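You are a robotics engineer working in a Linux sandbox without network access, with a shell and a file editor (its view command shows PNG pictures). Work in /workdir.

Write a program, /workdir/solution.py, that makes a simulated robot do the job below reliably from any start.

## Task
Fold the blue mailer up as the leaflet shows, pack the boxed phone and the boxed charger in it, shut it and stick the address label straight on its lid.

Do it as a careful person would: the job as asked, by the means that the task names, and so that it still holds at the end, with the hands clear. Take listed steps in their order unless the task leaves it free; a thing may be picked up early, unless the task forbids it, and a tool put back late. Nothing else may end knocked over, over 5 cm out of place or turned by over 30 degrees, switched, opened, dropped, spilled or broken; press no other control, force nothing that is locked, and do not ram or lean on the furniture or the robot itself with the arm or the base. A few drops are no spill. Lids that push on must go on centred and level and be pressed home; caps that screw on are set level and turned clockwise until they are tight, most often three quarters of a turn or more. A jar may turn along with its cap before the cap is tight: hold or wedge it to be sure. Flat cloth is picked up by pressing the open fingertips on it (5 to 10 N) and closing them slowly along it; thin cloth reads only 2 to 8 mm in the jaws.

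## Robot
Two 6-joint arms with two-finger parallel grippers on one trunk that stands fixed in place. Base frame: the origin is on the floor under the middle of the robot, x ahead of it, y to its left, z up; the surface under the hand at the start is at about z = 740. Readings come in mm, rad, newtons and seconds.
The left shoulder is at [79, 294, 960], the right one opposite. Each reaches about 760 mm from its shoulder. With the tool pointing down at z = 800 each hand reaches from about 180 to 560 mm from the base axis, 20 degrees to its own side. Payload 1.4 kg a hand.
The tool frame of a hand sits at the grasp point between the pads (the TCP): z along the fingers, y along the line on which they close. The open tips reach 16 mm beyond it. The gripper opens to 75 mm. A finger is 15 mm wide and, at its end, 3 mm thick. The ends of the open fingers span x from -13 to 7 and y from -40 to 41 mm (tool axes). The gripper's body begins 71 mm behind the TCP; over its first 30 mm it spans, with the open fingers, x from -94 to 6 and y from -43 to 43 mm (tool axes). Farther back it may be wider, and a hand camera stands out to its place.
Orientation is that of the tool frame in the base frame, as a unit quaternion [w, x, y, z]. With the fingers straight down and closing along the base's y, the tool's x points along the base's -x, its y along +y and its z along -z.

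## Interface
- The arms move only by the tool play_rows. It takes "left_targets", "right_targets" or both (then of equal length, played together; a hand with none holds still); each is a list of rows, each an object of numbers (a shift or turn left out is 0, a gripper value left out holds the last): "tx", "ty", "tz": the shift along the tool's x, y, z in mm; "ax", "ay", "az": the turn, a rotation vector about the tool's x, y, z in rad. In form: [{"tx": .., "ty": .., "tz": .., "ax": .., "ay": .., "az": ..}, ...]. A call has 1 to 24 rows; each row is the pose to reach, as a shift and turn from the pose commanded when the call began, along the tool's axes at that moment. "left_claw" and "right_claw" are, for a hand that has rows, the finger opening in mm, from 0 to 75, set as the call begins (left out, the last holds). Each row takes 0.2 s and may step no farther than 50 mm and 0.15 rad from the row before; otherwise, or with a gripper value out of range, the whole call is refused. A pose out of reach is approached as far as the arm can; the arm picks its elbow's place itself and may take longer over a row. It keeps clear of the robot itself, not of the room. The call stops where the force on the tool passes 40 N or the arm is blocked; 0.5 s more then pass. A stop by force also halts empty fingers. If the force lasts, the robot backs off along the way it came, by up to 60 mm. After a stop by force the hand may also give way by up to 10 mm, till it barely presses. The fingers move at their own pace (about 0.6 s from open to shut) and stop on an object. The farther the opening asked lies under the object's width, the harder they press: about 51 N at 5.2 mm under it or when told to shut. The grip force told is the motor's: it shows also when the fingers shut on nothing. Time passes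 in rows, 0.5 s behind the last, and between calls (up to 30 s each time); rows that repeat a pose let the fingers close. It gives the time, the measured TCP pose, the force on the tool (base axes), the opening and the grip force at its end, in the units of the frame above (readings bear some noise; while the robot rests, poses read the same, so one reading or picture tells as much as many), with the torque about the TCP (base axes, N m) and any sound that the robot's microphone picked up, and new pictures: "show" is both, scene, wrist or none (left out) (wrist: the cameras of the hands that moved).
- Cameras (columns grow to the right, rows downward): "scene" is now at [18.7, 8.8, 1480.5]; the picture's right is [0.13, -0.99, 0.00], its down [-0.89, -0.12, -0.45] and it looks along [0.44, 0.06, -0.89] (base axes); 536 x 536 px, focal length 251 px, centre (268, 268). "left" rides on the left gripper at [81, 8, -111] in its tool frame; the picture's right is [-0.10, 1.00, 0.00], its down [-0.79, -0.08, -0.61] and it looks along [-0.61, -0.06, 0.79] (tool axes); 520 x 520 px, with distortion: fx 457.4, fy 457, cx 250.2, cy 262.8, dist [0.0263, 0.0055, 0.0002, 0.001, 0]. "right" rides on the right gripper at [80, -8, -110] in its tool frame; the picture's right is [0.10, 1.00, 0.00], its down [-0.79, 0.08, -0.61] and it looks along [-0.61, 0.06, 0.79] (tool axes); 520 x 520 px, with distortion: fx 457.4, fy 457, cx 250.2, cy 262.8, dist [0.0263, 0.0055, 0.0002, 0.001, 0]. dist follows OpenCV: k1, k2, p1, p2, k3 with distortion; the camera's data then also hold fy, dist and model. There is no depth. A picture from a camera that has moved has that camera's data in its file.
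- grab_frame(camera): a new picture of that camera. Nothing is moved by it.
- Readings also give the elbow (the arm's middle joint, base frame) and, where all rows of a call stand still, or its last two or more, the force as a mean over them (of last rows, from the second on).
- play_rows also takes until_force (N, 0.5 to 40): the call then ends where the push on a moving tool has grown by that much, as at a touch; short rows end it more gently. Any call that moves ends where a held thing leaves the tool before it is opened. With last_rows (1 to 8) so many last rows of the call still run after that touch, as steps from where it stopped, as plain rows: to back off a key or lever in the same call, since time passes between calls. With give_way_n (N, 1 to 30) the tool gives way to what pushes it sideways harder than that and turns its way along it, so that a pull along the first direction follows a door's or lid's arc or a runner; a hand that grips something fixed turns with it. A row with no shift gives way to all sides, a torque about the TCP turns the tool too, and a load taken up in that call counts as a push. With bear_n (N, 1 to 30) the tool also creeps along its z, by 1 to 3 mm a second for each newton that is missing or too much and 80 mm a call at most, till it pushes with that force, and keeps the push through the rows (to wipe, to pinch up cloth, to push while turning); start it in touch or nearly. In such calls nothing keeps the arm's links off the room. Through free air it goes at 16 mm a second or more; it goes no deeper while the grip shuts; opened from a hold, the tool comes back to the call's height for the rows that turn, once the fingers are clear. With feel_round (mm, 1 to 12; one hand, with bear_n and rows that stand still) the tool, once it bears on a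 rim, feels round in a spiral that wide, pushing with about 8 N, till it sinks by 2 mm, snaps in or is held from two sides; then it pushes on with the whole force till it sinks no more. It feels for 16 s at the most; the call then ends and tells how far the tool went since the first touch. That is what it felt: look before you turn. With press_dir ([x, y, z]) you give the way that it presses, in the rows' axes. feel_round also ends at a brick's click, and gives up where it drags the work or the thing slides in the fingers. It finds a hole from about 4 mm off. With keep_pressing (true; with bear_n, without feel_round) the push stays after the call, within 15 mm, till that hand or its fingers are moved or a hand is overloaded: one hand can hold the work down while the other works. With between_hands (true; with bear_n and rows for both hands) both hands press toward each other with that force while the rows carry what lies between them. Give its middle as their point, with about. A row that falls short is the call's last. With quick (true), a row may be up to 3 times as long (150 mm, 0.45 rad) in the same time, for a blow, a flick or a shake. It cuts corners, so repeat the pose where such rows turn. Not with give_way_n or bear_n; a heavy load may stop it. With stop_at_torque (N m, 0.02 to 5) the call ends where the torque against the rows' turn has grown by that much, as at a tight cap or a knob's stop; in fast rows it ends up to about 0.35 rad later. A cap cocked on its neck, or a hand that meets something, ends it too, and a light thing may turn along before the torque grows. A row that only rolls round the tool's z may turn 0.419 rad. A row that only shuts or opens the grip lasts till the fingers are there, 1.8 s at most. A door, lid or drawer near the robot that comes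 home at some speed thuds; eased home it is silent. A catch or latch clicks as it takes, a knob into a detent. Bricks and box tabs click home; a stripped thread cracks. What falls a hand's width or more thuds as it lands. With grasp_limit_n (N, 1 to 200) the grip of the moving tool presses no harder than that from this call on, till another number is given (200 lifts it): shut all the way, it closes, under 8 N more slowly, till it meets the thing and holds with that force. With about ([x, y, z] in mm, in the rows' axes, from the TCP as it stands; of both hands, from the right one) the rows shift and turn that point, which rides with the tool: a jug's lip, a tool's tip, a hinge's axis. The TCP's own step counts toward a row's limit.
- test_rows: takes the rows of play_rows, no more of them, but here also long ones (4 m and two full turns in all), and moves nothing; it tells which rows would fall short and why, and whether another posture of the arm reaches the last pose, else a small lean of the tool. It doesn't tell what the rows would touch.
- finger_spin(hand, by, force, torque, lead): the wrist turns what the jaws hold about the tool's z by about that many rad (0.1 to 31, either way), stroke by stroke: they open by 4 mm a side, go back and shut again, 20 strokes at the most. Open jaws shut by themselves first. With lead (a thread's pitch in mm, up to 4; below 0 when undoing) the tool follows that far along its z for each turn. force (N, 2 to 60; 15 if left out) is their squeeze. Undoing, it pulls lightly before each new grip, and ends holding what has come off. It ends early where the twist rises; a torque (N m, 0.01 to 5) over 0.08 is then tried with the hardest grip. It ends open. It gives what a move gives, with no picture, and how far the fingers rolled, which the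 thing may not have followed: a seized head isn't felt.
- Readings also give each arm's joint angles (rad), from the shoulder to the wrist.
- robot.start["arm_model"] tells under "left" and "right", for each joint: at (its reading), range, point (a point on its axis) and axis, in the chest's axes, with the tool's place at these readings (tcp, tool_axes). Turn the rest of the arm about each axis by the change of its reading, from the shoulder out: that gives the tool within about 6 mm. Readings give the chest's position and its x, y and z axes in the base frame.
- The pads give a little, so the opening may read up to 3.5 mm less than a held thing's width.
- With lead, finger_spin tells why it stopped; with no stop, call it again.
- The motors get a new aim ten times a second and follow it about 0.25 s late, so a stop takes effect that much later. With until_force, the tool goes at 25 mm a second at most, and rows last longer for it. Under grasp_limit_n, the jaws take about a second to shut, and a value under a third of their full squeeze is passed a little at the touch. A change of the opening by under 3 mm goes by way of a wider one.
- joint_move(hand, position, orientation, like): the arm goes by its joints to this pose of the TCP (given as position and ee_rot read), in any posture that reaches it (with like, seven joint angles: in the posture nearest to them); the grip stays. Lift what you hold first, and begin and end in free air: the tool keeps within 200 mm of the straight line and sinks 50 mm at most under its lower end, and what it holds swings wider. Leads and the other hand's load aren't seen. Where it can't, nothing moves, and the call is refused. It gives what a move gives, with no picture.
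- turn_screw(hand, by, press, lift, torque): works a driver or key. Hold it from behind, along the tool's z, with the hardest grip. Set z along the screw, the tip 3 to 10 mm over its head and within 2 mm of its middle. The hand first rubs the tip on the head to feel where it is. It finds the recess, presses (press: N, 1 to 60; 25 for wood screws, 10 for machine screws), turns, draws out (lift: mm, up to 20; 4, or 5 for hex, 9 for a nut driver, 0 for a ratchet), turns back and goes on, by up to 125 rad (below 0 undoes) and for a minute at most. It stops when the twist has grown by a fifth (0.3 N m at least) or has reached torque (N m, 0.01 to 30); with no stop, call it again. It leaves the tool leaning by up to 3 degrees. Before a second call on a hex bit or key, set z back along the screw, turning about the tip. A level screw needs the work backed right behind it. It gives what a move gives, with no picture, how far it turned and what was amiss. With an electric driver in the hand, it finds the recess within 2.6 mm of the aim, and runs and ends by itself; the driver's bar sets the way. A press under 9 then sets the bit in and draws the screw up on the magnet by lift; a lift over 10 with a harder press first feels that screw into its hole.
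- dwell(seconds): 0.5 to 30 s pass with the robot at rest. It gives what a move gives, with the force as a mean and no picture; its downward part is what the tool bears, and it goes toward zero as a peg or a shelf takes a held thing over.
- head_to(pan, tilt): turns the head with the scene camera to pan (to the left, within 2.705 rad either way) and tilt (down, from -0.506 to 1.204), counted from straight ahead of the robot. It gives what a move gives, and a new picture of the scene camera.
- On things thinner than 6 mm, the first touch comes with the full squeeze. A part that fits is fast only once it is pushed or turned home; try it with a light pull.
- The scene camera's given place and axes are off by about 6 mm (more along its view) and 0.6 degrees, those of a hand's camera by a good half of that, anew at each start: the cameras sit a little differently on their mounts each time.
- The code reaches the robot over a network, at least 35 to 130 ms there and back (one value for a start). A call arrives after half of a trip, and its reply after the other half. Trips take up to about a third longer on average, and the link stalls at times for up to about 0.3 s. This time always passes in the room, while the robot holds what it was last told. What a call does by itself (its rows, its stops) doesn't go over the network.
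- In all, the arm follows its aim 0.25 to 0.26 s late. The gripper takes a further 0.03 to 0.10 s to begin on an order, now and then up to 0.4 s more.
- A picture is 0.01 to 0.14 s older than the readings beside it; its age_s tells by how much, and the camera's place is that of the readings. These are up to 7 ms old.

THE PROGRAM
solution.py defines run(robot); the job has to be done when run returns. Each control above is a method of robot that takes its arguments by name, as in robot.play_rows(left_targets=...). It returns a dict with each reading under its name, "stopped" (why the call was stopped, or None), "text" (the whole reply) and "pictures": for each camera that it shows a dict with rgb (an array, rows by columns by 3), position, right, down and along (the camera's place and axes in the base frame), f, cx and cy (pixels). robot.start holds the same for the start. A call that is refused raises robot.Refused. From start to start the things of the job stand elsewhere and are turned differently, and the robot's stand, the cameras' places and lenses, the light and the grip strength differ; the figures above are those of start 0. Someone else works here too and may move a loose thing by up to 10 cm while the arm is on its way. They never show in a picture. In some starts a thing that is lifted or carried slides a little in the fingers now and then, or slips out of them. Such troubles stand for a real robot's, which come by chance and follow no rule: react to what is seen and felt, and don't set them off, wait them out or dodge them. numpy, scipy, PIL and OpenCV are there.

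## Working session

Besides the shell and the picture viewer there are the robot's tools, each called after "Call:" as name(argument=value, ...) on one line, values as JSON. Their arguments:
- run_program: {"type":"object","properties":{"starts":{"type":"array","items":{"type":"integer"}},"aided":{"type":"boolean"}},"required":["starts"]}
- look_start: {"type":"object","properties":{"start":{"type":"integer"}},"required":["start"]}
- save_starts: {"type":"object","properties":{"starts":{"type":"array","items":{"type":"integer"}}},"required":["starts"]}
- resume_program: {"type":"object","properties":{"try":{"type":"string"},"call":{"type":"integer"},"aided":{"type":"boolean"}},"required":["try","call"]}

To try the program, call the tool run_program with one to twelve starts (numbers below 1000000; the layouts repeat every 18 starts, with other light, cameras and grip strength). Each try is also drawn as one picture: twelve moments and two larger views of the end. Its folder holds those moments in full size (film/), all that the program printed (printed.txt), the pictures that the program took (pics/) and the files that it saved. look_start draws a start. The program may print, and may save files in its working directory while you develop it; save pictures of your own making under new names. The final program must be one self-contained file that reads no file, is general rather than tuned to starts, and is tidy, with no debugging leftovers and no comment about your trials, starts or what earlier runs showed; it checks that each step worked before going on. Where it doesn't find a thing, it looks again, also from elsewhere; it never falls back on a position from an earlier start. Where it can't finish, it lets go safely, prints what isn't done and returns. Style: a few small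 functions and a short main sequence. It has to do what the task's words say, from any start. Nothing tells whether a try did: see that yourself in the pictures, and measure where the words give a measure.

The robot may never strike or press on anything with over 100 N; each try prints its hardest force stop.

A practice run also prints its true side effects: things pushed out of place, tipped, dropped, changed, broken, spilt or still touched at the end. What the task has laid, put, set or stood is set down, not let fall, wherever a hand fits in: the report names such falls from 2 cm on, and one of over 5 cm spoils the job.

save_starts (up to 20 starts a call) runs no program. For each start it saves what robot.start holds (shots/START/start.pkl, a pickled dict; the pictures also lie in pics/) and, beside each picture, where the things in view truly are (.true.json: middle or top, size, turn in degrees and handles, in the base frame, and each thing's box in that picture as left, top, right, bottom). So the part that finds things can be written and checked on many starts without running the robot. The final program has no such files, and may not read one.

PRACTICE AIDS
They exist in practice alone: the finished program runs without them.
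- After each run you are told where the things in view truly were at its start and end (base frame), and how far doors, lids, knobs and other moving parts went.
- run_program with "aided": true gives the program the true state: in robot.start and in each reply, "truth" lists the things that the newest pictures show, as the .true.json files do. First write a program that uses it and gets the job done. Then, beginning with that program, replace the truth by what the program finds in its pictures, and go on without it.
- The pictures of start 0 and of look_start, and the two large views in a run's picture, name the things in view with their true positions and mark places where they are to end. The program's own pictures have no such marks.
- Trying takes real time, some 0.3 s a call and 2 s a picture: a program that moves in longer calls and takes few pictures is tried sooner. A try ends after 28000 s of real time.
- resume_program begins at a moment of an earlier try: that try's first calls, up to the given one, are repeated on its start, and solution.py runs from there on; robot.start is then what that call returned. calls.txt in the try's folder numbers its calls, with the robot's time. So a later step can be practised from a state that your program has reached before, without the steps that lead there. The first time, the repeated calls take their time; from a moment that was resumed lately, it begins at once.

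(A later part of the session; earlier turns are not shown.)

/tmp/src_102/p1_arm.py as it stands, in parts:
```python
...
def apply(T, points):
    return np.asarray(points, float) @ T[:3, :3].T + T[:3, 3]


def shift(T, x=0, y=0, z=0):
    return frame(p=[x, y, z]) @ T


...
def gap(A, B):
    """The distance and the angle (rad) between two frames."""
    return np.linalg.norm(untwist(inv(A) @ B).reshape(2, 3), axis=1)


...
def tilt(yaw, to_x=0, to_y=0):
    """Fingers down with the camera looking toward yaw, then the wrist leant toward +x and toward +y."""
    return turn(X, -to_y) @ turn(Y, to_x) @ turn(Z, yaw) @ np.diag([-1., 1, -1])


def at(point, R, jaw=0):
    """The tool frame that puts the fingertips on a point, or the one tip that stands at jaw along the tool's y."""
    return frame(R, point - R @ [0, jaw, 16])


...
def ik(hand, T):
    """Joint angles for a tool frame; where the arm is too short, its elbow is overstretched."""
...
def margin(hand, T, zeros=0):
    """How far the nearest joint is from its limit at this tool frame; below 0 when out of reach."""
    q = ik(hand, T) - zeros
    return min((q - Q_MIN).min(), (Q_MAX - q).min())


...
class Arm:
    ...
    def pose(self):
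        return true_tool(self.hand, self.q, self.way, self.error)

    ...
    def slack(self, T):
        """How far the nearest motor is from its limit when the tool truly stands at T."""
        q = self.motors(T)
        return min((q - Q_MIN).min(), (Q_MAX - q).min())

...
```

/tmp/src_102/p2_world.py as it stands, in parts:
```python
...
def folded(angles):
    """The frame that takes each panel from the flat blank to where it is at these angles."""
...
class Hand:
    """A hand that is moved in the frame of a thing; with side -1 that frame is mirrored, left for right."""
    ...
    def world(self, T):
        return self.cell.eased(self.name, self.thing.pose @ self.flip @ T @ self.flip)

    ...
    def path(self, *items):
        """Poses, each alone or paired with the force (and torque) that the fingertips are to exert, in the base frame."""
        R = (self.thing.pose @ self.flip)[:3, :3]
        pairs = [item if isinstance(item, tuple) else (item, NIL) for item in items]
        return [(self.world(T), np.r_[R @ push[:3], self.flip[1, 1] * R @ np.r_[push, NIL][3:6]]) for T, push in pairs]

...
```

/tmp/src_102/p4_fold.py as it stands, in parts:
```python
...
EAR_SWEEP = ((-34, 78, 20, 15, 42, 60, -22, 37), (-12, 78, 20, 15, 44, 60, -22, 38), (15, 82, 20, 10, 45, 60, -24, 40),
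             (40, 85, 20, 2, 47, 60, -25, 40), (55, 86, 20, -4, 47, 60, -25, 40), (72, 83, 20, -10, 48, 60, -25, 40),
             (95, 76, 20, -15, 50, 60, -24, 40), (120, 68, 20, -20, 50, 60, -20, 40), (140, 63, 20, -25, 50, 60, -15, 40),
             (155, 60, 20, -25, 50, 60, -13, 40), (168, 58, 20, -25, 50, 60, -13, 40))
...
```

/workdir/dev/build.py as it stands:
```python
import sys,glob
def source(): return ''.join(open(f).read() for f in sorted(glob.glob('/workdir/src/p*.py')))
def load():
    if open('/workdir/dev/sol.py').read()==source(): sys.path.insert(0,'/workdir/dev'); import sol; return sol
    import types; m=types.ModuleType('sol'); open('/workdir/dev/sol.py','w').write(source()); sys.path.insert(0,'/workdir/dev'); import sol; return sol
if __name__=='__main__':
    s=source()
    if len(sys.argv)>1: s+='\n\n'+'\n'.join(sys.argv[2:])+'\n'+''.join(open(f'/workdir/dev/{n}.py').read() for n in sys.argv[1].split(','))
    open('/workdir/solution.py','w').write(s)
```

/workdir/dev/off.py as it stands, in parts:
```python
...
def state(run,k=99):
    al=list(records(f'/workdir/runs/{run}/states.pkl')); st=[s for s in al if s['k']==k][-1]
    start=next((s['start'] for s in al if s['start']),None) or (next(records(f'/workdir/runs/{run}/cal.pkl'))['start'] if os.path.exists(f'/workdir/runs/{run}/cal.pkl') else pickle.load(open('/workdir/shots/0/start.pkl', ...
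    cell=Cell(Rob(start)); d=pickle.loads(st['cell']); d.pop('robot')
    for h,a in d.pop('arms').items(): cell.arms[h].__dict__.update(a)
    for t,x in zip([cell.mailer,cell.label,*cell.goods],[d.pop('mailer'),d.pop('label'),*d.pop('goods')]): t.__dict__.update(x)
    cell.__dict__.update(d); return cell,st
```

```bash
cd /workdir; cat src/p1_arm.py; cat src/p6_main.py
```

```text
"""Fold a mailer, pack two boxed goods in it, shut it and label it, with two soft-jointed arms.

Lengths are in mm, forces in N, joint angles in rad and all other angles in degrees.
"""
import re
from contextlib import suppress
from functools import partial
from itertools import product

import cv2
import numpy as np
from scipy.sparse.csgraph import shortest_path
from scipy.spatial.distance import cdist
from scipy.spatial.transform import Rotation

TABLE = 740.
SIDE = {'left': 1, 'right': -1}
HAND = {1: 'left', -1: 'right'}
OTHER = {'left': 'right', 'right': 'left'}
X, Y, Z = np.eye(3)
NIL = np.zeros(3)


class Trouble(Exception):
    """A step did not go as it should."""


# ---------------------------------------------------------------- frames

def spin(vector):
    return cv2.Rodrigues(np.array(vector, float))[0]


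def turn(axis, degrees):
    return spin(axis * np.radians(degrees))


def frame(R=np.eye(3), p=NIL):
    T = np.eye(4)
    T[:3, :3], T[:3, 3] = R, p
    return T


def inv(T):
    return frame(T[:3, :3].T, -T[:3, :3].T @ T[:3, 3])


def apply(T, points):
    return np.asarray(points, float) @ T[:3, :3].T + T[:3, 3]


def shift(T, x=0, y=0, z=0):
    return frame(p=[x, y, z]) @ T


def twist(v):
    return frame(spin(v[3:]), v[:3])


def untwist(T):
    return np.r_[T[:3, 3], Rotation.from_matrix(T[:3, :3]).as_rotvec()]


def blend(A, B, t):
    return frame(A[:3, :3] @ spin(untwist(inv(A) @ B)[3:] * t), A[:3, 3] + t * (B[:3, 3] - A[:3, 3]))


def gap(A, B):
    """The distance and the angle (rad) between two frames."""
    return np.linalg.norm(untwist(inv(A) @ B).reshape(2, 3), axis=1)


def on_table(x, y, yaw=0):
    return frame(turn(Z, yaw), [x, y, TABLE])


def heading(T):
    return np.degrees(np.arctan2(T[1, 0], T[0, 0]))


def tilt(yaw, to_x=0, to_y=0):
    """Fingers down with the camera looking toward yaw, then the wrist leant toward +x and toward +y."""
    return turn(X, -to_y) @ turn(Y, to_x) @ turn(Z, yaw) @ np.diag([-1., 1, -1])


def at(point, R, jaw=0):
    """The tool frame that puts the fingertips on a point, or the one tip that stands at jaw along the tool's y."""
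    return frame(R, point - R @ [0, jaw, 16])


def fractions(count):
    count = int(np.ceil(count - 1e-6))
    return np.arange(1, count + 1) / count


def lookup(key, rows):
    """The other columns of a table, where its first column reads key."""
    columns = np.array(rows, float).T
    return [np.interp(key, columns[0], column) for column in columns[1:]]


def block(T, low, high, room):
    """A box, from corner low to corner high of frame T, that the arms should pass at a distance of room."""
    return inv(T @ frame(p=np.add(low, high) / 2)), np.subtract(high, low) / 2, room


def stack(blocks):
    return [np.array(column) for column in zip(*blocks)]


def clearance(blocks, balls):
    """For each of the stacked blocks, how much more room the balls leave it than is wanted."""
    frames, halves, wanted = blocks
    beyond = np.abs(frames[:, :3, :3] @ balls[:, :3].T + frames[:, :3, 3:]) - halves[:, :, None]
    return (np.linalg.norm(np.maximum(beyond, 0), axis=1) + np.minimum(beyond.max(1), 0) - balls[:, 3]).min(1) - wanted


# ---------------------------------------------------------------- the arms

PLATE = block(np.eye(4), [-77, -420, 815], [162, 420, 858], 14)     # the robot's own, which it lets no aim come near
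Q_MIN = np.array([-2.583, -1.535, .4, -1.535, .035, -2.059])
Q_MAX = np.array([3.019, 2.059, 3.054, 1.535, 3.106, 2.059])
Q_MID = np.array([.4, .6, 1.5, 1., 1.57, 0])
FLANGE = np.array([[0., 0, 1], [0, 1, 0], [-1, 0, 0]])
STIFF = np.array([80, 80, 80, 10, 10, 10]) * 1e3        # N mm / rad
DRAG = np.array([6, 16, 11, 7, 3, 8]) * 1e-3            # how far friction makes each joint lag
# The error model: joint zeros, flex under weight, gains, backlash, the arm's mount and the camera's mount.
ERROR_SPREAD = np.r_[.01, .013, .013, .055, .03, .05, 0, .001, .002, .005, .007, .004, np.full(6, .004), np.full(6, .001),
                     2.5, 1.5, 2, .003, .003, .002, 4, 4, 4, .004, .004, .003]
ERROR_MEAN = np.r_[np.zeros(6), 0, .0012, .0007, .01, .009, .0035, 0, 0, 0, 0, -.005, 0, -.0027, np.full(5, -.0007), 0, 0, -1, 0, -.016, np.zeros(7)]
# The readings are made to hold at a home pose, so wrong joint zeros show as this shift of the left arm's mount.
HOME_SHIFT = np.array([[0, 0, 0, 235, 0, 0], [284, 0, 0, 0, -162, 41], [0, 0, 0, -42, 0, 0]])
# Balls (x, y, z, radius) that fill one finger and the rest of the hand, in the tool frame.
FINGER = np.array([[0, 1, 12, 5], [-2, 2, 2, 7], [-1, 4, -12, 8], [-18, 4, -12, 9], [-3, 6, -30, 10], [-20, 6, -30, 10],
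                   [-36, 6, -31, 10], [-8, 11, -53, 15], [-32, 11, -53, 15], [-56, 11, -55, 15]], float)
PALM = np.array([[x, y, -83, 22] for x in (-12, -44, -76) for y in (-28, 0, 28)]
                + [[-45, -47, -80, 16], [-45, 47, -80, 16], [-44, 0, -125, 33], [-44, 0, -168, 36], [88, 8, -121, 24],
                   [0, 0, -124, 9], [18, 2, -124, 9], [36, 4, -124, 9], [54, 6, -124, 9]], float)


def chain(hand, q):
    """Joint points, joint axes and the tool frame at joint angles q."""
    s = SIDE[hand]
    R0 = spin(-s * q[0] * Z)
    R3 = R0 @ spin((q[1] + q[2] + q[3] - np.pi / 2) * Y)
    R4 = R3 @ spin(s * (q[4] - np.pi / 2) * Z)
    R5 = R4 @ spin(-s * q[5] * X)
    points = np.cumsum([[60, 300 * s, 960], R0 @ [20, 0, 0], R0 @ spin(q[1] * Y) @ [0, 0, 264],
                        R0 @ spin((q[1] + q[2] - np.pi / 2) * Y) @ [245, 0, 60], R3 @ [74, 0, 0], NIL], axis=0)
    axes = np.array([-s * Z, R0[:, 1], R0[:, 1], R0[:, 1], s * R3[:, 2], -s * R4[:, 0]])
    return points, axes, frame(R5 @ FLANGE, points[5] + R5 @ [166.3, 0, -44])


def fk(hand, q):
    return chain(hand, q)[2]


def levers(hand, q):
    """How the fingertips shift and turn with each joint."""
    points, axes, tool = chain(hand, q)
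    return np.c_[np.cross(axes, apply(tool, 16 * Z) - points), axes]


def ik(hand, T):
    """Joint angles for a tool frame; where the arm is too short, its elbow is overstretched."""
    s = SIDE[hand]
    wrist = apply(T, [-44, 0, -166.3]) - [60, 300 * s, 960]
    bearing = np.arctan2(wrist[1], wrist[0])
    M = spin(-bearing * Z) @ T[:3, :3] @ FLANGE.T
    yaw, pitch = np.arcsin(np.clip(M[1, 0], -1, 1)), np.arctan2(-M[0, 0], -M[2, 0]) + np.pi / 2
    N = spin(-yaw * Z) @ spin(-pitch * Y) @ M
    out, up = np.hypot(*wrist[:2]) - 20 - 74 * np.cos(pitch), wrist[2] + 74 * np.sin(pitch)
    fore = np.hypot(245, 60)
    cosine = (out ** 2 + up ** 2 - 264 ** 2 - fore ** 2) / (2 * 264 * fore)
    bend = np.arccos(max(cosine, -1)) if cosine < 1 else 1 - cosine
    shoulder = np.arctan2(out, up) - np.arctan2(fore * np.sin(bend), 264 + fore * np.cos(bend))
    elbow = bend + np.arctan2(60, 245)
    return np.array([-s * bearing, shoulder, elbow, pitch + np.pi / 2 - shoulder - elbow, np.pi / 2 + s * yaw,
                     -s * np.arctan2(N[2, 1], N[1, 1])])


def margin(hand, T, zeros=0):
    """How far the nearest joint is from its limit at this tool frame; below 0 when out of reach."""
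    q = ik(hand, T) - zeros
    return min((q - Q_MIN).min(), (Q_MAX - q).min())


def true_tool(hand, q, way, error):
    """Where the tool truly is at motor angles q, which last ran in the directions way."""
    points, axes, T = chain(hand, q)
    weight = np.zeros(6)
    spots = [*(points[1:4] + points[2:5]) / 2, apply(T, [-35, 0, -115])]
    for spot, mass, n in zip(spots, (1.4, 1., .5, .9), (2, 3, 4, 6)):
        lever = spot - points[:n]
        weight[:n] += mass * 9.81e-3 * (axes[:n, 1] * lever[:, 0] - axes[:n, 0] * lever[:, 1])
    bent = q + error[:6] + error[6:12] * weight + error[12:18] * (q - Q_MID) + error[18:24] * way
    return frame(p=points[0] + HOME_SHIFT @ error[:6] * [1, SIDE[hand], 1]) @ twist(error[24:30]) @ frame(p=-points[0]) @ fk(hand, bent)


def read_tool(reply, hand):
    return frame(Rotation.from_quat(np.roll(reply[hand + '_ee_rot'], -1)).as_matrix(), reply[hand + '_position'])


class Arm:
    """One arm: where it truly is (pose), where it shall be (goal), and the pose commanded for that (aim)."""

    def __init__(self, hand, reply):
        self.hand, self.error, self.way, self.load = hand, ERROR_MEAN, np.zeros(6), np.zeros((0, 4))
        self.read(reply)
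        self.rest(read_tool(reply, hand))

    def read(self, reply):
        self.q = ik(self.hand, read_tool(reply, self.hand))
        self.width, self.grip = reply[self.hand + '_width'], reply[self.hand + '_finger_force']

    def rest(self, aim, sure=True):
        self.aim, self.goal_q, self.wrench, self.sure = aim, ik(self.hand, aim), np.zeros(6), sure
        self.goal = true_tool(self.hand, self.goal_q, self.way, self.error)

    @property
    def pose(self):
        return true_tool(self.hand, self.q, self.way, self.error)

    def motors(self, T):
        q = wanted = ik(self.hand, T)
        for _ in range(3):
            q = q + wanted - ik(self.hand, true_tool(self.hand, q, self.way, self.error))
        return q

    def slack(self, T):
        """How far the nearest motor is from its limit when the tool truly stands at T."""
        q = self.motors(T)
        return min((q - Q_MIN).min(), (Q_MAX - q).min())

    def command(self, T, wrench):
        """The aim under which the soft joints hold the tool at T while its fingertips exert the wrench."""
        q = self.motors(T)
        self.way = np.clip(self.way + (q - self.goal_q) / 1.5e-3, -1, 1)
        self.goal, self.goal_q, self.wrench = T, q, wrench
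        give = levers(self.hand, q) @ wrench / STIFF
        give /= max(1, *gap(fk(self.hand, q), fk(self.hand, q + give)) / [92, .3])
        return self.allowed(q + DRAG * self.way + give)

    def allowed(self, q):
        """The aim for motor angles q, kept within their limits and off the robot's plate."""
        q = np.clip(q, Q_MIN + .02, Q_MAX - .02)
        return shift(fk(self.hand, q), np.clip(-clearance(stack([PLATE]), self.balls(q, self.width))[0], 0, 20))

    def mend(self):
        """The aim that takes out what the joints still miss of their goal."""
        miss = self.goal_q - self.q
        back = (miss * self.way < 0) & (np.abs(miss) > 2e-3)
        step = miss * ((miss * self.way > 0) | back) - 1.6 * DRAG * self.way * back
        self.way = np.where(back, -self.way, self.way)
        return self.allowed(ik(self.hand, self.aim) + np.clip(step, -.04, .04))

    def balls(self, q, width):
        """Balls that fill the arm when its joints truly stand at q: fingers first, the upper arm last."""
        points, axes, T = chain(self.hand, q)
        jaw = FINGER + [0, width / 2, 0, 0]
        tool = np.vstack([jaw, jaw * [1, -1, 1, 1], self.load, PALM * [1, SIDE[self.hand], 1, 1]])
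        links = np.vstack([points[4] + SIDE[self.hand] * 45 * axes[4], np.linspace(points[3], points[2], 7),
                           np.linspace(points[2], points[1], 6)[1:-1]])
        return np.vstack([np.c_[apply(T, tool[:, :3]), tool[:, 3]], np.c_[links, np.full(len(links), 40)]])

    @property
    def shape(self):
        return self.balls(ik(self.hand, self.pose), self.width)


def in_steps(aims, rows):
    """The aims of both hands, and those after each of the short steps that lead through the rows."""
    steps = [aims]
    for row in rows:
        last = steps[-1]
        parts = fractions(max(max(1, *gap(last[hand], T) / [49, .148]) for hand, T in row.items()))
        steps += [{**last, **{hand: blend(last[hand], T, part) for hand, T in row.items()}} for part in parts]
    return steps


def as_row(start, T):
    return dict(zip(('tx', 'ty', 'tz', 'ax', 'ay', 'az'), untwist(inv(start) @ T).tolist()))


class Rig:
    """Both arms on the robot."""

    def __init__(self, robot):
        self.robot, self.heard = robot, ''
        self.arms = {hand: Arm(hand, robot.start) for hand in SIDE}

    def play(self, rows, patient=True, **options):
        """Command rows of poses, for one hand or both, in as many calls as the robot needs.

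        The rows go on after one jolt, after card has slipped from the fingers, and after a row that falls a little short.
        """
        steps = in_steps({hand: arm.aim for hand, arm in self.arms.items()}, rows)
        for k in range(1, len(steps), 24):
            now = steps[k:k + 24]
            targets = {hand + '_targets': [as_row(steps[k - 1][hand], step[hand]) for step in now] for hand in rows[0]}
            reply = self.robot.play_rows(**targets, **options)
            self.heard += reply['text']
            stop = reply['stopped'] or ''
            reset, short = 'now the measured' in reply['text'], 'out of reach' in reply['text'] and not stop
            nearly = short and not reset and re.search(r'\(row (\d+):[^)]* short by [0-8]\.\d* mm and 0\.0', reply['text'])
            last = int(nearly[1]) if nearly else len(now)
            for hand, arm in self.arms.items():
                arm.read(reply)
                lost = reset or short and hand in rows[0]
                arm.aim, arm.sure = read_tool(reply, hand) if lost and not nearly else now[last - 1][hand], arm.sure and not lost
            jolt, slip = 'force' in stop and patient, 'left the tool' in stop and not any(len(arm.load) for arm in self.arms.values())
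            if nearly:
                return self.play([{hand: step[hand] for hand in rows[0]} for step in steps[k + last:]], patient, **options)
            if reset and (jolt or slip):
                row = min(len(now), int(re.findall(r'row (\d+)|$', stop)[0] or 1))
                return self.play(steps[k - 1 + row:], patient and not jolt, **options)
            if short or stop:
                for hand in SIDE if reset else rows[0]:
                    self.arms[hand].rest(self.arms[hand].aim, sure=False)
                raise Trouble(stop or 'an arm could not reach')

    def move(self, paths, step=10, jaws=None, hold=0, settle=False, grip=200):
        """Take one hand, or both in step, through lists of (true tool frame, wrench), by at most step mm a row."""
        arms, rows = [self.arms[hand] for hand in paths], []
        if min(margin(hand, T) for hand, path in paths.items() for T, _ in path) < -.15:
            raise Trouble('a pose lies beyond the arm')
        for ends in zip(*paths.values()):
            legs = [(arm, arm.goal, arm.wrench, *end) for arm, end in zip(arms, ends)]
            count = max(max(1, *gap(A, B) / [step, min(.13, step / 100)], np.linalg.norm((g - f)[:3]) / 7) for _, A, f, B, g in legs)
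            rows += [{arm.hand: arm.command(blend(A, B, t), f + (g - f) * t) for arm, A, f, B, g in legs} for t in fractions(count)]
        options = {} if jaws is None else {'grasp_limit_n': float(grip), **{hand + '_claw': float(jaws) for hand in paths}}
        self.play(rows + rows[-1:] * hold, **options)
        if settle:
            for arm in arms:
                self.regain(arm)
            self.play([{arm.hand: arm.mend() for arm in arms}])

    def swing(self, hand, T):
        """Go to T by the robot's own joint move, after which the commanded pose is known exactly."""
        arm = self.arms[hand]
        quaternion = np.roll(Rotation.from_matrix(T[:3, :3]).as_quat(), 1)
        before = arm.q
        try:
            arm.read(self.robot.joint_move(hand=hand, position=T[:3, 3].tolist(), orientation=quaternion.tolist()))
        except self.robot.Refused as refusal:
            raise Trouble(refusal)
        arm.way = np.clip(arm.way + (arm.q - before) / 1.5e-3, -1, 1)
        arm.rest(T)

    def regain(self, arm):
        """After a stop the commanded pose is known only roughly: in free air, set it anew."""
        if not arm.sure:
            goals = arm.goal, arm.goal_q
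            with suppress(Trouble):
                self.swing(arm.hand, arm.aim)
            arm.goal, arm.goal_q = goals


# ---------------------------------------------------------------- the job

def find_all(cell, view):
    """Find the flat blank, the room round it, the goods and the label; returns what is missing."""
    pose = match_mailer(view, {}, on_table(400, 60), 300, range(-60, 61, 4))[0]
    pose, score = match_mailer(view, {}, pose, 20, range(-4, 5))
    if score < .5:
        return ['mailer']
    cell.mailer.pose = pose
    find_room(cell, view)
    return find_loose(cell, view)


def working_place(cell):
    """Where the blank lies within reach of both hands, and clear of the feeder, the leaflet and the room's wall.

    It lies square to the robot, unless that leaves a hand no room between the robot and the flat front wall.
    """
    wall = cell.corner[0] - cell.corner[1] - 550
    left = min(65, apply(cell.feeder, [[-21, -60, 0], [103, -60, 0]])[:, 1].min() - (150 if 1 in cell.seated else 295))
    x = max(cell.front + 95, min(cell.leaflet - (279 if cell.angles['back'] < 25 else 230), np.clip(wall + left + 10, 357, 377)))
    cramped = x < 338 and cell.angles['front'] < 16 and cell.angles['back'] < 25
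    return on_table(x - 3 * cramped, min(left, max(x - wall, np.clip(cell.mailer.pose[1, 3], 25, 40))), 17 * cramped)


def hand_views(cell):
    """Show both hands' cameras the flat blank from many sides."""
    views = []
    for hand in SIDE:
        for T in calibration_poses(cell, hand):
            with suppress(Trouble):
                travel(cell, hand, T, 75)
                views.append(View(cell, hand))
        park(cell, hand)
    return views


def learn_arms(cell):
    """Learn from the flat blank how far the arms' readings and the cameras' places are off."""
    seek(cell, find_all)
    before, cell.place = cell.mailer.pose, working_place(cell)
    views = hand_views(cell)
    scene = seek(cell, find_all)
    if gap(before, cell.mailer.pose) @ [1, 100] > 10:
        raise Trouble('the mailer has moved')
    calibrate(cell, [scene, *views])
    scene.camera = scene.placed(cell.scene_error)
    find_room(cell, scene)
    for thing in (*cell.goods, cell.label):
        thing.sure = False
    find_loose(cell, scene)


def line_up(cell):
    """Slide the mailer to the working place unless it lies near enough, or a half-folded side leaves nothing to take it by."""
    cell.place = working_place(cell)
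    for _ in range(3 * all(side in cell.seated or sum(cell.angles[name, side] for name in SIDE_PARTS) < 10 for side in (1, -1))):
        off = *(cell.mailer.pose - cell.place)[:2, 3], heading(cell.mailer.pose) - heading(cell.place)
        if (np.abs(off) < [np.clip(cell.place[0, 3] - 310, 8, 14), 22, 6.5]).all():
            return
        release(cell)
        make_room(cell)
        slide_mailer(cell, cell.place)
        look(cell)


def back_off(cell, hand):
    """Open a hand's fingers a little, and draw them back from the work."""
    arm, idle = cell.arms[hand], np.zeros(6)
    arm.load = arm.load[:0]
    cell.play([{hand: arm.aim}] * 3, **{hand + '_claw': min(arm.width + 10, 75.)})
    cell.regain(arm)
    away = max(arm.pose @ frame(p=-60 * Z), shift(arm.pose, z=60), key=lambda T: min(margin(hand, T), 0))
    cell.move({hand: [(arm.pose, idle), (away, idle)]}, step=15)


def let_go(cell):
    """Take both hands off the work, the one that holds it last."""
    if cell.held:
        holder = Hand(cell, cell.held[0])
        holder.go((holder.pose, -15 * Z))
    for hand, arm in cell.arms.items():
        if arm.pose[2, 3] < TABLE + 240 and not (cell.held and hand == cell.held[0]):
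            back_off(cell, hand)
    release(cell)


def withdraw(cell):
    """Fold both arms up, as far as that goes."""
    for hand in sorted(SIDE, key=lambda hand: -cell.arms[hand].pose[2, 3]):
        with suppress(Trouble):
            park(cell, hand)
    cell.held = None


def recover(cell, doubt):
    """Let go and take stock after trouble, even if that gives more of it."""
    for _ in range(3):
        with suppress(Trouble):
            let_go(cell)
            return look(cell, doubt)
        withdraw(cell)
    raise Trouble('the hands cannot get clear, or a thing is lost')


def prepare(cell):
    for _ in range(3):
        with suppress(Trouble):
            learn_arms(cell)
            return look(cell)
        withdraw(cell)
    raise Trouble('not all things could be found')


def step(cell, action, expected, done, tries=7):
    """Repeat an action until it is seen to have worked; expected holds the angles that it should leave."""
    for attempt in range(tries):
        if not done():
            try:
                if attempt:
                    release(cell)
                line_up(cell)
                action()
                cell.angles.update(expected)
                look(cell, expected)
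            except Trouble:
                recover(cell, expected)
    if not done():
        raise Trouble('it does not work')


def job(cell):
    """The steps of the job: what each is, its action, the angles that it should leave, and how to tell that it is done."""
    def stands(name, least):
        return lambda: cell.angles[name] >= least

    yield 'start the front wall', partial(pry_front, cell), {'front': 20}, stands('front', 16)
    yield 'raise the back wall', partial(raise_back, cell), {'back': 39, 'front': 10}, stands('back', 25)
    yield 'fold the back wall', partial(fold_back, cell), {'back': 80}, stands('back', 74)
    yield 'lift the front wall', partial(pry_front, cell), {'front': 22, 'back': 78}, stands('front', 18)
    yield 'fold the front wall', partial(fold_front, cell), {'front': 78, 'back': 70}, stands('front', 74)
    for wall, s in (('front', 1), ('front', -1), ('back', -1), ('back', 1)):
        ear = wall + ' ear', s
        yield f'fold the {HAND[s]} {wall} ear', partial(fold_ear, cell, wall, s), {wall: 80, ear: 85}, stands(ear, 72)
    for s in (1, -1):
        yield (f'fold the {HAND[s]} wall', partial(fold_side, cell, s), {('outer', s): 89.6, 'front': 88, 'back': 88},
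               partial(cell.seated.__contains__, s))
    for good in cell.goods:
        yield f'pack the {good.name}', partial(pack, cell, good), {}, partial(getattr, good, 'placed')
    for s in (1, -1):
        yield f'fold the {HAND[s]} wing', partial(fold_wing, cell, s), {('wing', s): 90, 'back': 89}, stands(('wing', s), 82)
    yield 'fold the tuck flap', partial(fold_tuck, cell), {'tuck': 48, 'back': 85}, stands('tuck', 38)
    yield 'shut the lid', partial(shut_lid, cell), {'lid': 91, 'tuck': 88, 'back': 90, ('wing', 1): 89, ('wing', -1): 89}, stands('lid', 84)
    yield 'press the lid home', partial(square_lid, cell), {'lid': 91, 'back': 90}, stands('back', 87.5)
    yield 'stick the label on', partial(stick_label, cell), {'lid': 91}, lambda: cell.label.placed


def run(robot):
    cell = Cell(robot)
    steps = list(job(cell))
    try:
        prepare(cell)
        while steps:
            step(cell, *steps[0][1:])
            steps.pop(0)
    except (Trouble, robot.Refused) as trouble:
        print(f"Not done: {', '.join(what for what, *_ in steps)} ({trouble}).")
        with suppress(Trouble, robot.Refused):
            let_go(cell)
```

```bash
cd /workdir/dev; cat off.py; cat > /tmp/t.py <<'E'
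import sys; sys.path.insert(0,'/workdir/dev')
from off import *
import build
E
grep -n 'CALIB\|calib' ../runs/102_start166/log.txt | head; ls ../runs/102_start166 | head -30; grep -n 'margin(' ../src/*.py
```

```text
"""offline helpers: revive dumped views / states"""
import build,pickle,glob,sys,time,os; S=build.load(); from sol import *
np.set_printoptions(precision=1,suppress=True,linewidth=200)
def records(path):
    with open(path,'rb') as f:
        while f.peek(1): yield pickle.load(f)
def revive(d,start):
    v=View.__new__(View); v.__dict__.update(d); v.sort(*table_tint(start['pictures'][v.name])); return v
class Rob:
    def __init__(s,start): s.start=start
def calibrated(run):
    d=next(records(f'/workdir/runs/{run}/cal.pkl')); c=Cell(Rob(d['start'])); views=[revive(v,d['start']) for v in d['views']]
    c.mailer.pose=d['pose']; return c,views,d
def state(run,k=99):
    al=list(records(f'/workdir/runs/{run}/states.pkl')); st=[s for s in al if s['k']==k][-1]
    start=next((s['start'] for s in al if s['start']),None) or (next(records(f'/workdir/runs/{run}/cal.pkl'))['start'] if os.path.exists(f'/workdir/runs/{run}/cal.pkl') else pickle.load(open('/workdir/shots/0/start.pkl','rb')))
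    cell=Cell(Rob(start)); d=pickle.loads(st['cell']); d.pop('robot')
    for h,a in d.pop('arms').items(): cell.arms[h].__dict__.update(a)
    for t,x in zip([cell.mailer,cell.label,*cell.goods],[d.pop('mailer'),d.pop('label'),*d.pop('goods')]): t.__dict__.update(x)
    cell.__dict__.update(d); return cell,st
cal.pkl
calls.txt
film
film.png
log.txt
looks.pkl
pics
printed.txt
servo.pkl
solution.py
states.pkl
../src/p1_arm.py:182:def margin(hand, T, zeros=0):
../src/p1_arm.py:325:        if min(margin(hand, T) for hand, path in paths.items() for T, _ in path) < -.15:
../src/p2_world.py:119:        reach = 100 * min(margin(self.hand, T, self.arm.error[:6]) for T in poses) - 4
../src/p2_world.py:125:        nodes = np.array([ik(self.hand, T) for T in [start, goal] + [T for T in spots if margin(self.hand, T) > .03]])
../src/p2_world.py:146:    if margin(hand, T) < -.05:
../src/p3_see.py:402:        if shown > 50 and margin(hand, T) > .15 and space.room(ik(hand, T)).min() > 20:
../src/p5_pack.py:142:            lay = min(100 * margin('left', pose @ over_lid(*spot, yaw, angle), space.arm.error[:6]) - 4
../src/p6_main.py:75:    away = max(arm.pose @ frame(p=-60 * Z), shift(arm.pose, z=60), key=lambda T: min(margin(hand, T), 0))
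```

```bash
cd /workdir/dev; cat > /tmp/t.py <<'E'
import sys; sys.path.insert(0,'/workdir/dev')
from off import *
np.set_printoptions(precision=3)
cell,st=state('102_start166',8)
arm=cell.arms['left']; print(arm.error[:6])
hand=Hand(cell,'left',1); end=1; wall='back'; ear=('back ear',1)
for angle, leaning, *tilts in EAR_SWEEP:
    panel = folded({wall: leaning, ear: angle})[ear]
    T = at(apply(panel, [end * 69, 126 if angle < 80 else 123, -6]), tilt(*tilts[:3] if end > 0 else tilts[3:]))
    T=shift(T, z=max(0, 20 - apply(T, 16 * Z)[2]))
    for TT in ([shift(T,0,35,15),T] if angle==-34 else [T]):
        raw=cell.mailer.pose@TT; W=hand.world(TT)
        print(angle, ik('left',raw), round(margin('left',raw),3), round(margin('left',W),3), round(arm.slack(W),3), np.degrees(gap(raw,W)[1]).round(1))
import glob
for r in sorted(glob.glob('/workdir/runs/10[012]_start*')):
    try:
        c,_=state(r.split('/')[-1],1)
        print(r[-12:], c.arms['left'].error[:6], c.arms['right'].error[:6])
    except Exception as e: print(r,e)
E
python3 /tmp/t.py
```

```text
[-0.008 -0.     0.003  0.057 -0.028  0.065]
-34 [0.017 1.599 0.199 1.75  0.897 0.026] -0.215 -0.147 0.111 2.0
-34 [0.086 1.607 0.236 1.652 0.871 0.109] -0.164 -0.116 0.164 2.0
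-12 [0.062 1.442 0.596 1.488 0.847 0.062] 0.047 0.047 0.254 0.0
15 [0.038 1.192 1.095 1.151 0.816 0.101] 0.384 0.384 0.505 0.0
40 [0.02  0.991 1.5   0.782 0.758 0.202] 0.723 0.723 0.741 0.0
55 [0.021 0.871 1.737 0.51  0.748 0.316] 0.713 0.713 0.733 0.0
72 [0.03  0.779 1.94  0.235 0.735 0.446] 0.7 0.7 0.722 0.0
95 [ 0.054  0.732  2.075 -0.019  0.723  0.591] 0.688 0.688 0.712 0.0
120 [ 0.098  0.695  2.183 -0.255  0.769  0.74 ] 0.734 0.734 0.761 0.0
140 [ 0.135  0.693  2.259 -0.469  0.827  0.86 ] 0.792 0.792 0.736 0.0
155 [ 0.152  0.715  2.229 -0.473  0.838  0.878] 0.803 0.803 0.767 0.0
168 [ 0.163  0.739  2.198 -0.473  0.844  0.889] 0.809 0.809 0.797 0.0
100_start108 [ 0.005 -0.001  0.001  0.021  0.005  0.011] [-0.001 -0.003  0.001 -0.017  0.004 -0.084]
100_start110 [-0.    -0.001 -0.003 -0.015  0.     0.005] [-0.003  0.002 -0.002 -0.017 -0.011 -0.009]
100_start111 [ 0.004  0.003 -0.004 -0.032 -0.012 -0.021] [ 0.001 -0.004  0.004  0.009  0.015 -0.042]
100_start113 [ 0.002  0.002  0.001 -0.031  0.016  0.088] [ 0.001  0.    -0.004  0.031 -0.001  0.028]
100_start117 [ 0.006 -0.003  0.003 -0.063  0.008  0.032] [ 0.     0.001 -0.003 -0.099  0.008 -0.052]
100_start119 [0.002 0.002 0.003 0.019 0.023 0.007] [-0.001 -0.    -0.002  0.011 -0.017  0.021]
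100_start120 [ 0.004  0.    -0.005 -0.06  -0.001  0.009] [-0.004 -0.005  0.006  0.023 -0.001  0.014]
100_start122 [-0.005 -0.004  0.004 -0.043 -0.038  0.018] [ 0.001  0.002  0.009  0.066  0.014 -0.012]
100_start123 [-0.002  0.004 -0.014 -0.03  -0.032  0.06 ] [ 0.     0.    -0.005  0.042  0.051  0.031]
100_start125 [-0.012 -0.     0.004 -0.032 -0.056  0.049] [-0.005  0.004 -0.    -0.059 -0.013  0.013]
100_start137 [ 0.002  0.003  0.002  0.02   0.024 -0.   ] [-0.003  0.002 -0.006  0.015 -0.016  0.015]
100_start141 [-0.004  0.001 -0.012 -0.034 -0.032  0.053] [ 0.003  0.004 -0.001  0.041  0.048  0.032]
101_start145 [ 0.    -0.001 -0.003  0.027 -0.015 -0.044] [ 0.004 -0.003  0.002 -0.026  0.018  0.047]
101_start148 [-0.009 -0.     0.004  0.056 -0.028  0.057] [-0.015  0.004 -0.002  0.016 -0.064  0.017]
101_start149 [ 0.002  0.004  0.003 -0.034  0.017  0.091] [0.001 0.002 0.004 0.028 0.001 0.03 ]
101_start150 [ 0.009 -0.001  0.004  0.03   0.041  0.027] [-0.003  0.002  0.005 -0.    -0.014 -0.047]
101_start151 [ 0.009  0.003 -0.001 -0.013  0.033 -0.014] [ 0.003 -0.004 -0.001 -0.02   0.     0.034]
101_start152 [ 0.003 -0.     0.003  0.087  0.009  0.049] [ 0.003 -0.005  0.002  0.008  0.019 -0.051]
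101_start153 [ 0.004  0.001  0.005 -0.066  0.007  0.02 ] [ 0.002 -0.003 -0.    -0.092  0.009 -0.057]
101_start154 [-0.009 -0.002  0.005 -0.003 -0.034 -0.073] [-0.001  0.006 -0.001  0.093 -0.006 -0.062]
101_start157 [ 0.004 -0.001  0.005  0.002 -0.012  0.005] [ 0.008 -0.002  0.017 -0.014  0.052 -0.083]
101_start159 [-0.005  0.001 -0.007 -0.035 -0.031  0.056] [ 0.004  0.002 -0.001  0.038  0.048  0.028]
101_start160 [ 0.002 -0.001  0.     0.004 -0.018 -0.03 ] [ 0.015  0.009 -0.003  0.118  0.009  0.055]
101_start167 [ 0.003  0.002  0.005 -0.036  0.017  0.086] [0.003 0.001 0.002 0.028 0.001 0.02 ]
102_start163 [ 0.002  0.003 -0.007  0.033 -0.011 -0.044] [ 0.003 -0.002 -0.    -0.025  0.016  0.05 ]
102_start164 [-0.001  0.003 -0.001 -0.02   0.001  0.005] [-0.002 -0.003 -0.    -0.02  -0.011 -0.005]
102_start166 [-0.008 -0.     0.003  0.057 -0.028  0.065] [-0.016  0.002 -0.004  0.017 -0.064  0.016]
102_start168 [0.008 0.    0.003 0.028 0.04  0.015] [-0.002 -0.003 -0.     0.    -0.013 -0.054]
102_start169 [ 0.006  0.004 -0.004 -0.012  0.033 -0.01 ] [ 0.006 -0.002 -0.004 -0.019 -0.002  0.043]
102_start170 [ 0.004 -0.     0.004  0.088  0.008  0.06 ] [ 0.003  0.001  0.003  0.009  0.018 -0.057]
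102_start171 [ 0.002  0.003 -0.002 -0.064  0.007  0.028] [-0.003 -0.003 -0.002 -0.092  0.006 -0.065]
102_start172 [-0.008 -0.004  0.006 -0.006 -0.036 -0.067] [-0.001  0.005 -0.002  0.09  -0.005 -0.064]
102_start174 [-0.    -0.001 -0.007 -0.066 -0.002  0.02 ] [ 0.002 -0.     0.006  0.025 -0.     0.008]
102_start176 [-0.009  0.001 -0.003 -0.044 -0.036  0.016] [ 0.001  0.003  0.008  0.07   0.015 -0.015]
102_start177 [-0.005 -0.    -0.004 -0.037 -0.031  0.052] [ 0.002  0.003 -0.004  0.042  0.052  0.03 ]
102_start185 [ 0.003  0.002  0.006 -0.038  0.018  0.09 ] [ 0.002 -0.     0.003  0.027  0.001  0.025]
```

```bash
cd /workdir/dev; cat dry.py; cat grid.py | head -60; cat routes.sh; nproc
```

```text
"""offline dry run of the opening with a perfect robot (no pictures but the start's)"""
import os,glob,build,pickle,json,time,sys; S=build.load(); from sol import *
np.set_printoptions(precision=1,suppress=True,linewidth=200)
class Fake:
    class Refused(Exception): pass
    def __init__(s,k):
        s.start=pickle.load(open(f'/workdir/shots/{k}/start.pkl','rb')); s.k=k; s.T={h:read_tool(s.start,h) for h in SIDE}; s.w=dict.fromkeys(SIDE,75); s.n=s.rows=0
    def reply(s):
        r=dict(text='heard: click',stopped=None); s.n+=1
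        for h in SIDE:
            a=s.cell.arms[h]; T=fk(h,a.goal_q) if s.soft else s.T[h]
            r.update({h+'_position':T[:3,3],h+'_ee_rot':np.roll(Rotation.from_matrix(T[:3,:3]).as_quat(),1),h+'_width':s.w[h],h+'_finger_force':18})
        return r
    def joint_move(s,hand,position,orientation):
        s.T[hand]=frame(Rotation.from_quat(np.roll(orientation,-1)).as_matrix(),position); s.soft=False; return s.reply()
    def play_rows(s,**kw):
        s.soft=True
        for h in SIDE:
            s.w[h]=kw.get(h+'_claw',s.w[h]); s.rows+=len(kw.get(h+'_targets',[]))
        return s.reply()
    def grab_frame(s,camera):
        for f in sorted(glob.glob(f'/workdir/runs/*_start{s.k}/cal.pkl')): return dict(pictures=dict(scene=pickle.load(open(f,'rb'))['views'][0]['picture']))
        try: return pickle.load(open(f'/workdir/runs/076_start{s.k}/survey.pkl','rb'))
        except OSError: return s.start
import traceback,fine
CL={w:fine.cloud(w) for w in (0,40,75)}
NAMES=['table','plate','pole','wallL','wallR','leaflet','feeder','label','phone','charger']+list(PANELS)+['shoulder','other','otherbody']
_move=Rig.move; BAD={}
def move(cell,paths,**kw):
    for h,p in paths.items(): check(cell,h,p,**kw)
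    _move(cell,paths,**kw)
def check(cell,hand,path,**kw):
    fr=[f for f in traceback.extract_stack() if f.name not in('move','check','together','go','<lambda>','<module>')]; trav=fr[-1].name=='travel'
    who=[f for f in fr if f.name not in('travel','press','lift','follow','approach')][-1]; key=f'{who.name}:{who.lineno} {hand[0]}'+(' T' if trav else '')
    sp=Space(cell,hand,kw.get('jaws') or cell.arms[hand].width)
    for T,_ in path:
        m=margin(hand,T); r=sp.room(ik(hand,T)); b=BAD.setdefault(key,{})
        if hand=='left' and 'label' not in who.name and np.linalg.norm((T-cell.feeder)[:3,3])<300:
            w=min(CL,key=lambda w:abs(w-sp.width)); dd=np.linalg.norm(np.maximum(np.abs(apply(inv(cell.feeder)@T,CL[w]))-[40,30,0],0),axis=1).min()
            if dd<24: b['LABEL']=min(b.get('LABEL',99),round(dd))
        if m<.05: b['reach']=min(b.get('reach',9),round(m,2))
        for n,v,lim in zip(NAMES,r,[-18,-8,-10,-8,-8,-8,-8,-8]+[-9 if trav else -99]*19+[-5,-15,-25]):
            if v<lim: b[n]=min(b.get(n,9),round(v))
Rig.move=move
def look(cell,doubt=()):
    free=[hand for hand in SIDE if not cell.held or hand!=cell.held[0]]
    for hand in sorted(free,key=lambda hand:cell.arms[hand].goal[2,3]): stand_by(cell,hand)
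S.track=lambda cell,views,doubt=():(cell.mailer.pose,cell.angles)
S.has_moved=lambda *a:False; S.look=look; S.calibrate=lambda c,v:None; S.approach=lambda h,T,j:h.travel(T,j); S.find_closely=lambda *a:0
mv=Rig.play
class V:
    def __init__(s,*a): pass
for k in map(int,sys.argv[1:]):
    r=Fake(k); c=r.cell=Cell(r); t=time.time(); BAD.clear(); S.View=View
    scene=seek(c,find_all); c.place=working_place(c); print('start',k,c.mailer.pose[:2,3],round(heading(c.mailer.pose)),'->',c.place[:2,3],'corner',np.array(c.corner),'front',round(c.front),'leaflet',round(c.leaflet)); S.View=V
    try:
        hand_views(c); line_up(c); print('prepared',r.n,r.rows,f'{time.time()-t:.0f}s')
        for what,action,aims,done in __import__('itertools').islice(job(c),int(os.environ.get('N',99))):
            line_up(c)
            if what.startswith('pack'): 
                def play(cell,a,*p,**o):
                    if o.get('right_claw')==0 and o.get('grasp_limit_n')==32: o['right_claw']=GOODS[what.split()[-1]][1]
                    mv(cell,a,**o)
                Rig.play=play; action(); Rig.play=mv; action.args[1].placed=True
            else:
                action()
                c.angles.update(aims); look(c)
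    except Trouble as e: print('TROUBLE',e,traceback.format_exc().splitlines()[-8:-3:2])
    print('calls',r.n,'rows',r.rows,f'{time.time()-t:.0f}s')
    for key,b in BAD.items():
        b={k:v for k,v in b.items() if k in NAMES[1:10]+['reach','LABEL','lid','tuck',('wing',1),('wing',-1)] or v<-30}
        if b: print('  ',key,' '.join(f'{k}:{v}' for k,v in b.items()))
"""feasible working places per step: grid.py [yaw] [pattern]"""
import sys; args=sys.argv[1:]; sys.argv=sys.argv[:1]
from dry import *
REC=[]
def move(cell,paths,**kw):
  fr=[f for f in traceback.extract_stack() if f.name not in('move','go','<lambda>','<module>')]
  who=[f for f in fr if f.name not in('travel','press','lift','follow','approach','squeeze','bear_down')][-1]
  for hand,path in paths.items():
    a=cell.arms[hand]; M=inv(cell.mailer.pose)
    for T,w in path: REC.append((f'{who.name}'+(cell.spot if who.name=='hold' else '')+' '+hand[0]+(' F' if 'front' in what and 'ear' in what+who.name or 'right the front' in what else ''),(cell.held,dict(cell.angles)),hand,M@T,np.r_[M[:3,:3]@w[:3],M[:3,:3]@w[3:]],kw.get('jaws') or a.width))
    a.goal=path[-1][0]; a.q=a.motors(a.goal)
    if kw.get('jaws') is not None: a.width=max(kw['jaws'],8) if kw['jaws']!=43 else 58
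  cell.heard='click'
Rig.move=move
_hold=hold
def hold(cell,side,spot): cell.spot=spot; return _hold(cell,side,spot)
S.hold=hold
S.travel=lambda cell,hand,T,jaws=None,**k: move(cell,{hand:[(T,np.zeros(6))]},jaws=jaws)
S.stand_by=lambda *a:None; S.look=lambda *a,**k:None
r=Fake(4); c=r.cell=Cell(r); S.View=View; survey(c); c.mailer.pose=on_table(376,36); c.place=c.mailer.pose
for what,action,aims,done in job(c):
    if aims and 'pack' not in what and 'label' not in what: action(); c.angles.update(aims)
plate=stack([block(np.eye(4),[-77,-420,815],[162,420,858],12),block(np.eye(4),[-50,-50,873],[50,50,1500],30)])
def aim(h,T,w):
    q=ik(h,T); p,ax,tool=chain(h,q); give=(np.cross(ax,apply(tool,16*Z)-p)@w[:3]+ax@w[3:])/STIFF
    give/=max(1,*gap(tool,fk(h,q+give))/[92,.3]); return q+give
if __name__!='__main__': args=['0','zzz']
yaw=float(args[0]) if args else 0
keys=list(dict.fromkeys(k[0] for k in REC)); XS=range(300,441,10)
print(' '*24,' | '.join(f'y={y:<4}'.ljust(len(XS)) for y in (-20,20,60,100)),' x=300..440')
for key in keys:
    if len(args)>1 and args[1] not in key: continue
    rows=[]
    for y in (-20,20,60,100):
        s=''
        for x in XS:
            M=on_table(x,y,yaw); ch='.'
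            for k,ln,h,T,w,wd in REC:
                if k!=key: continue
                T=M@T; q=ik(h,T); m=np.minimum(q-Q_MIN,Q_MAX-q)
                if m.min()<.06: ch=str(m.argmin()); break
                if x<400:
                    cl=clearance(plate,c.arms[h].balls(aim(h,T,np.r_[M[:3,:3]@w[:3],M[:3,:3]@w[3:]]),wd))
                    if cl.min()<0: ch='PO'[cl.argmin()]; break
            s+=ch
        rows.append(s)
    print(key.ljust(24),' | '.join(rows))
cd /workdir/dev; python3 -c "import build; build.load()"
(python3 routes.py $(cd ../runs; ls -d $1_start*) > /tmp/ra.txt 2>&1 & python3 routes.py $(cd ../runs; ls -d $2_start*) > /tmp/rb.txt 2>&1; wait); cat /tmp/ra.txt /tmp/rb.txt | sort -n | cut -c1-110
2
```

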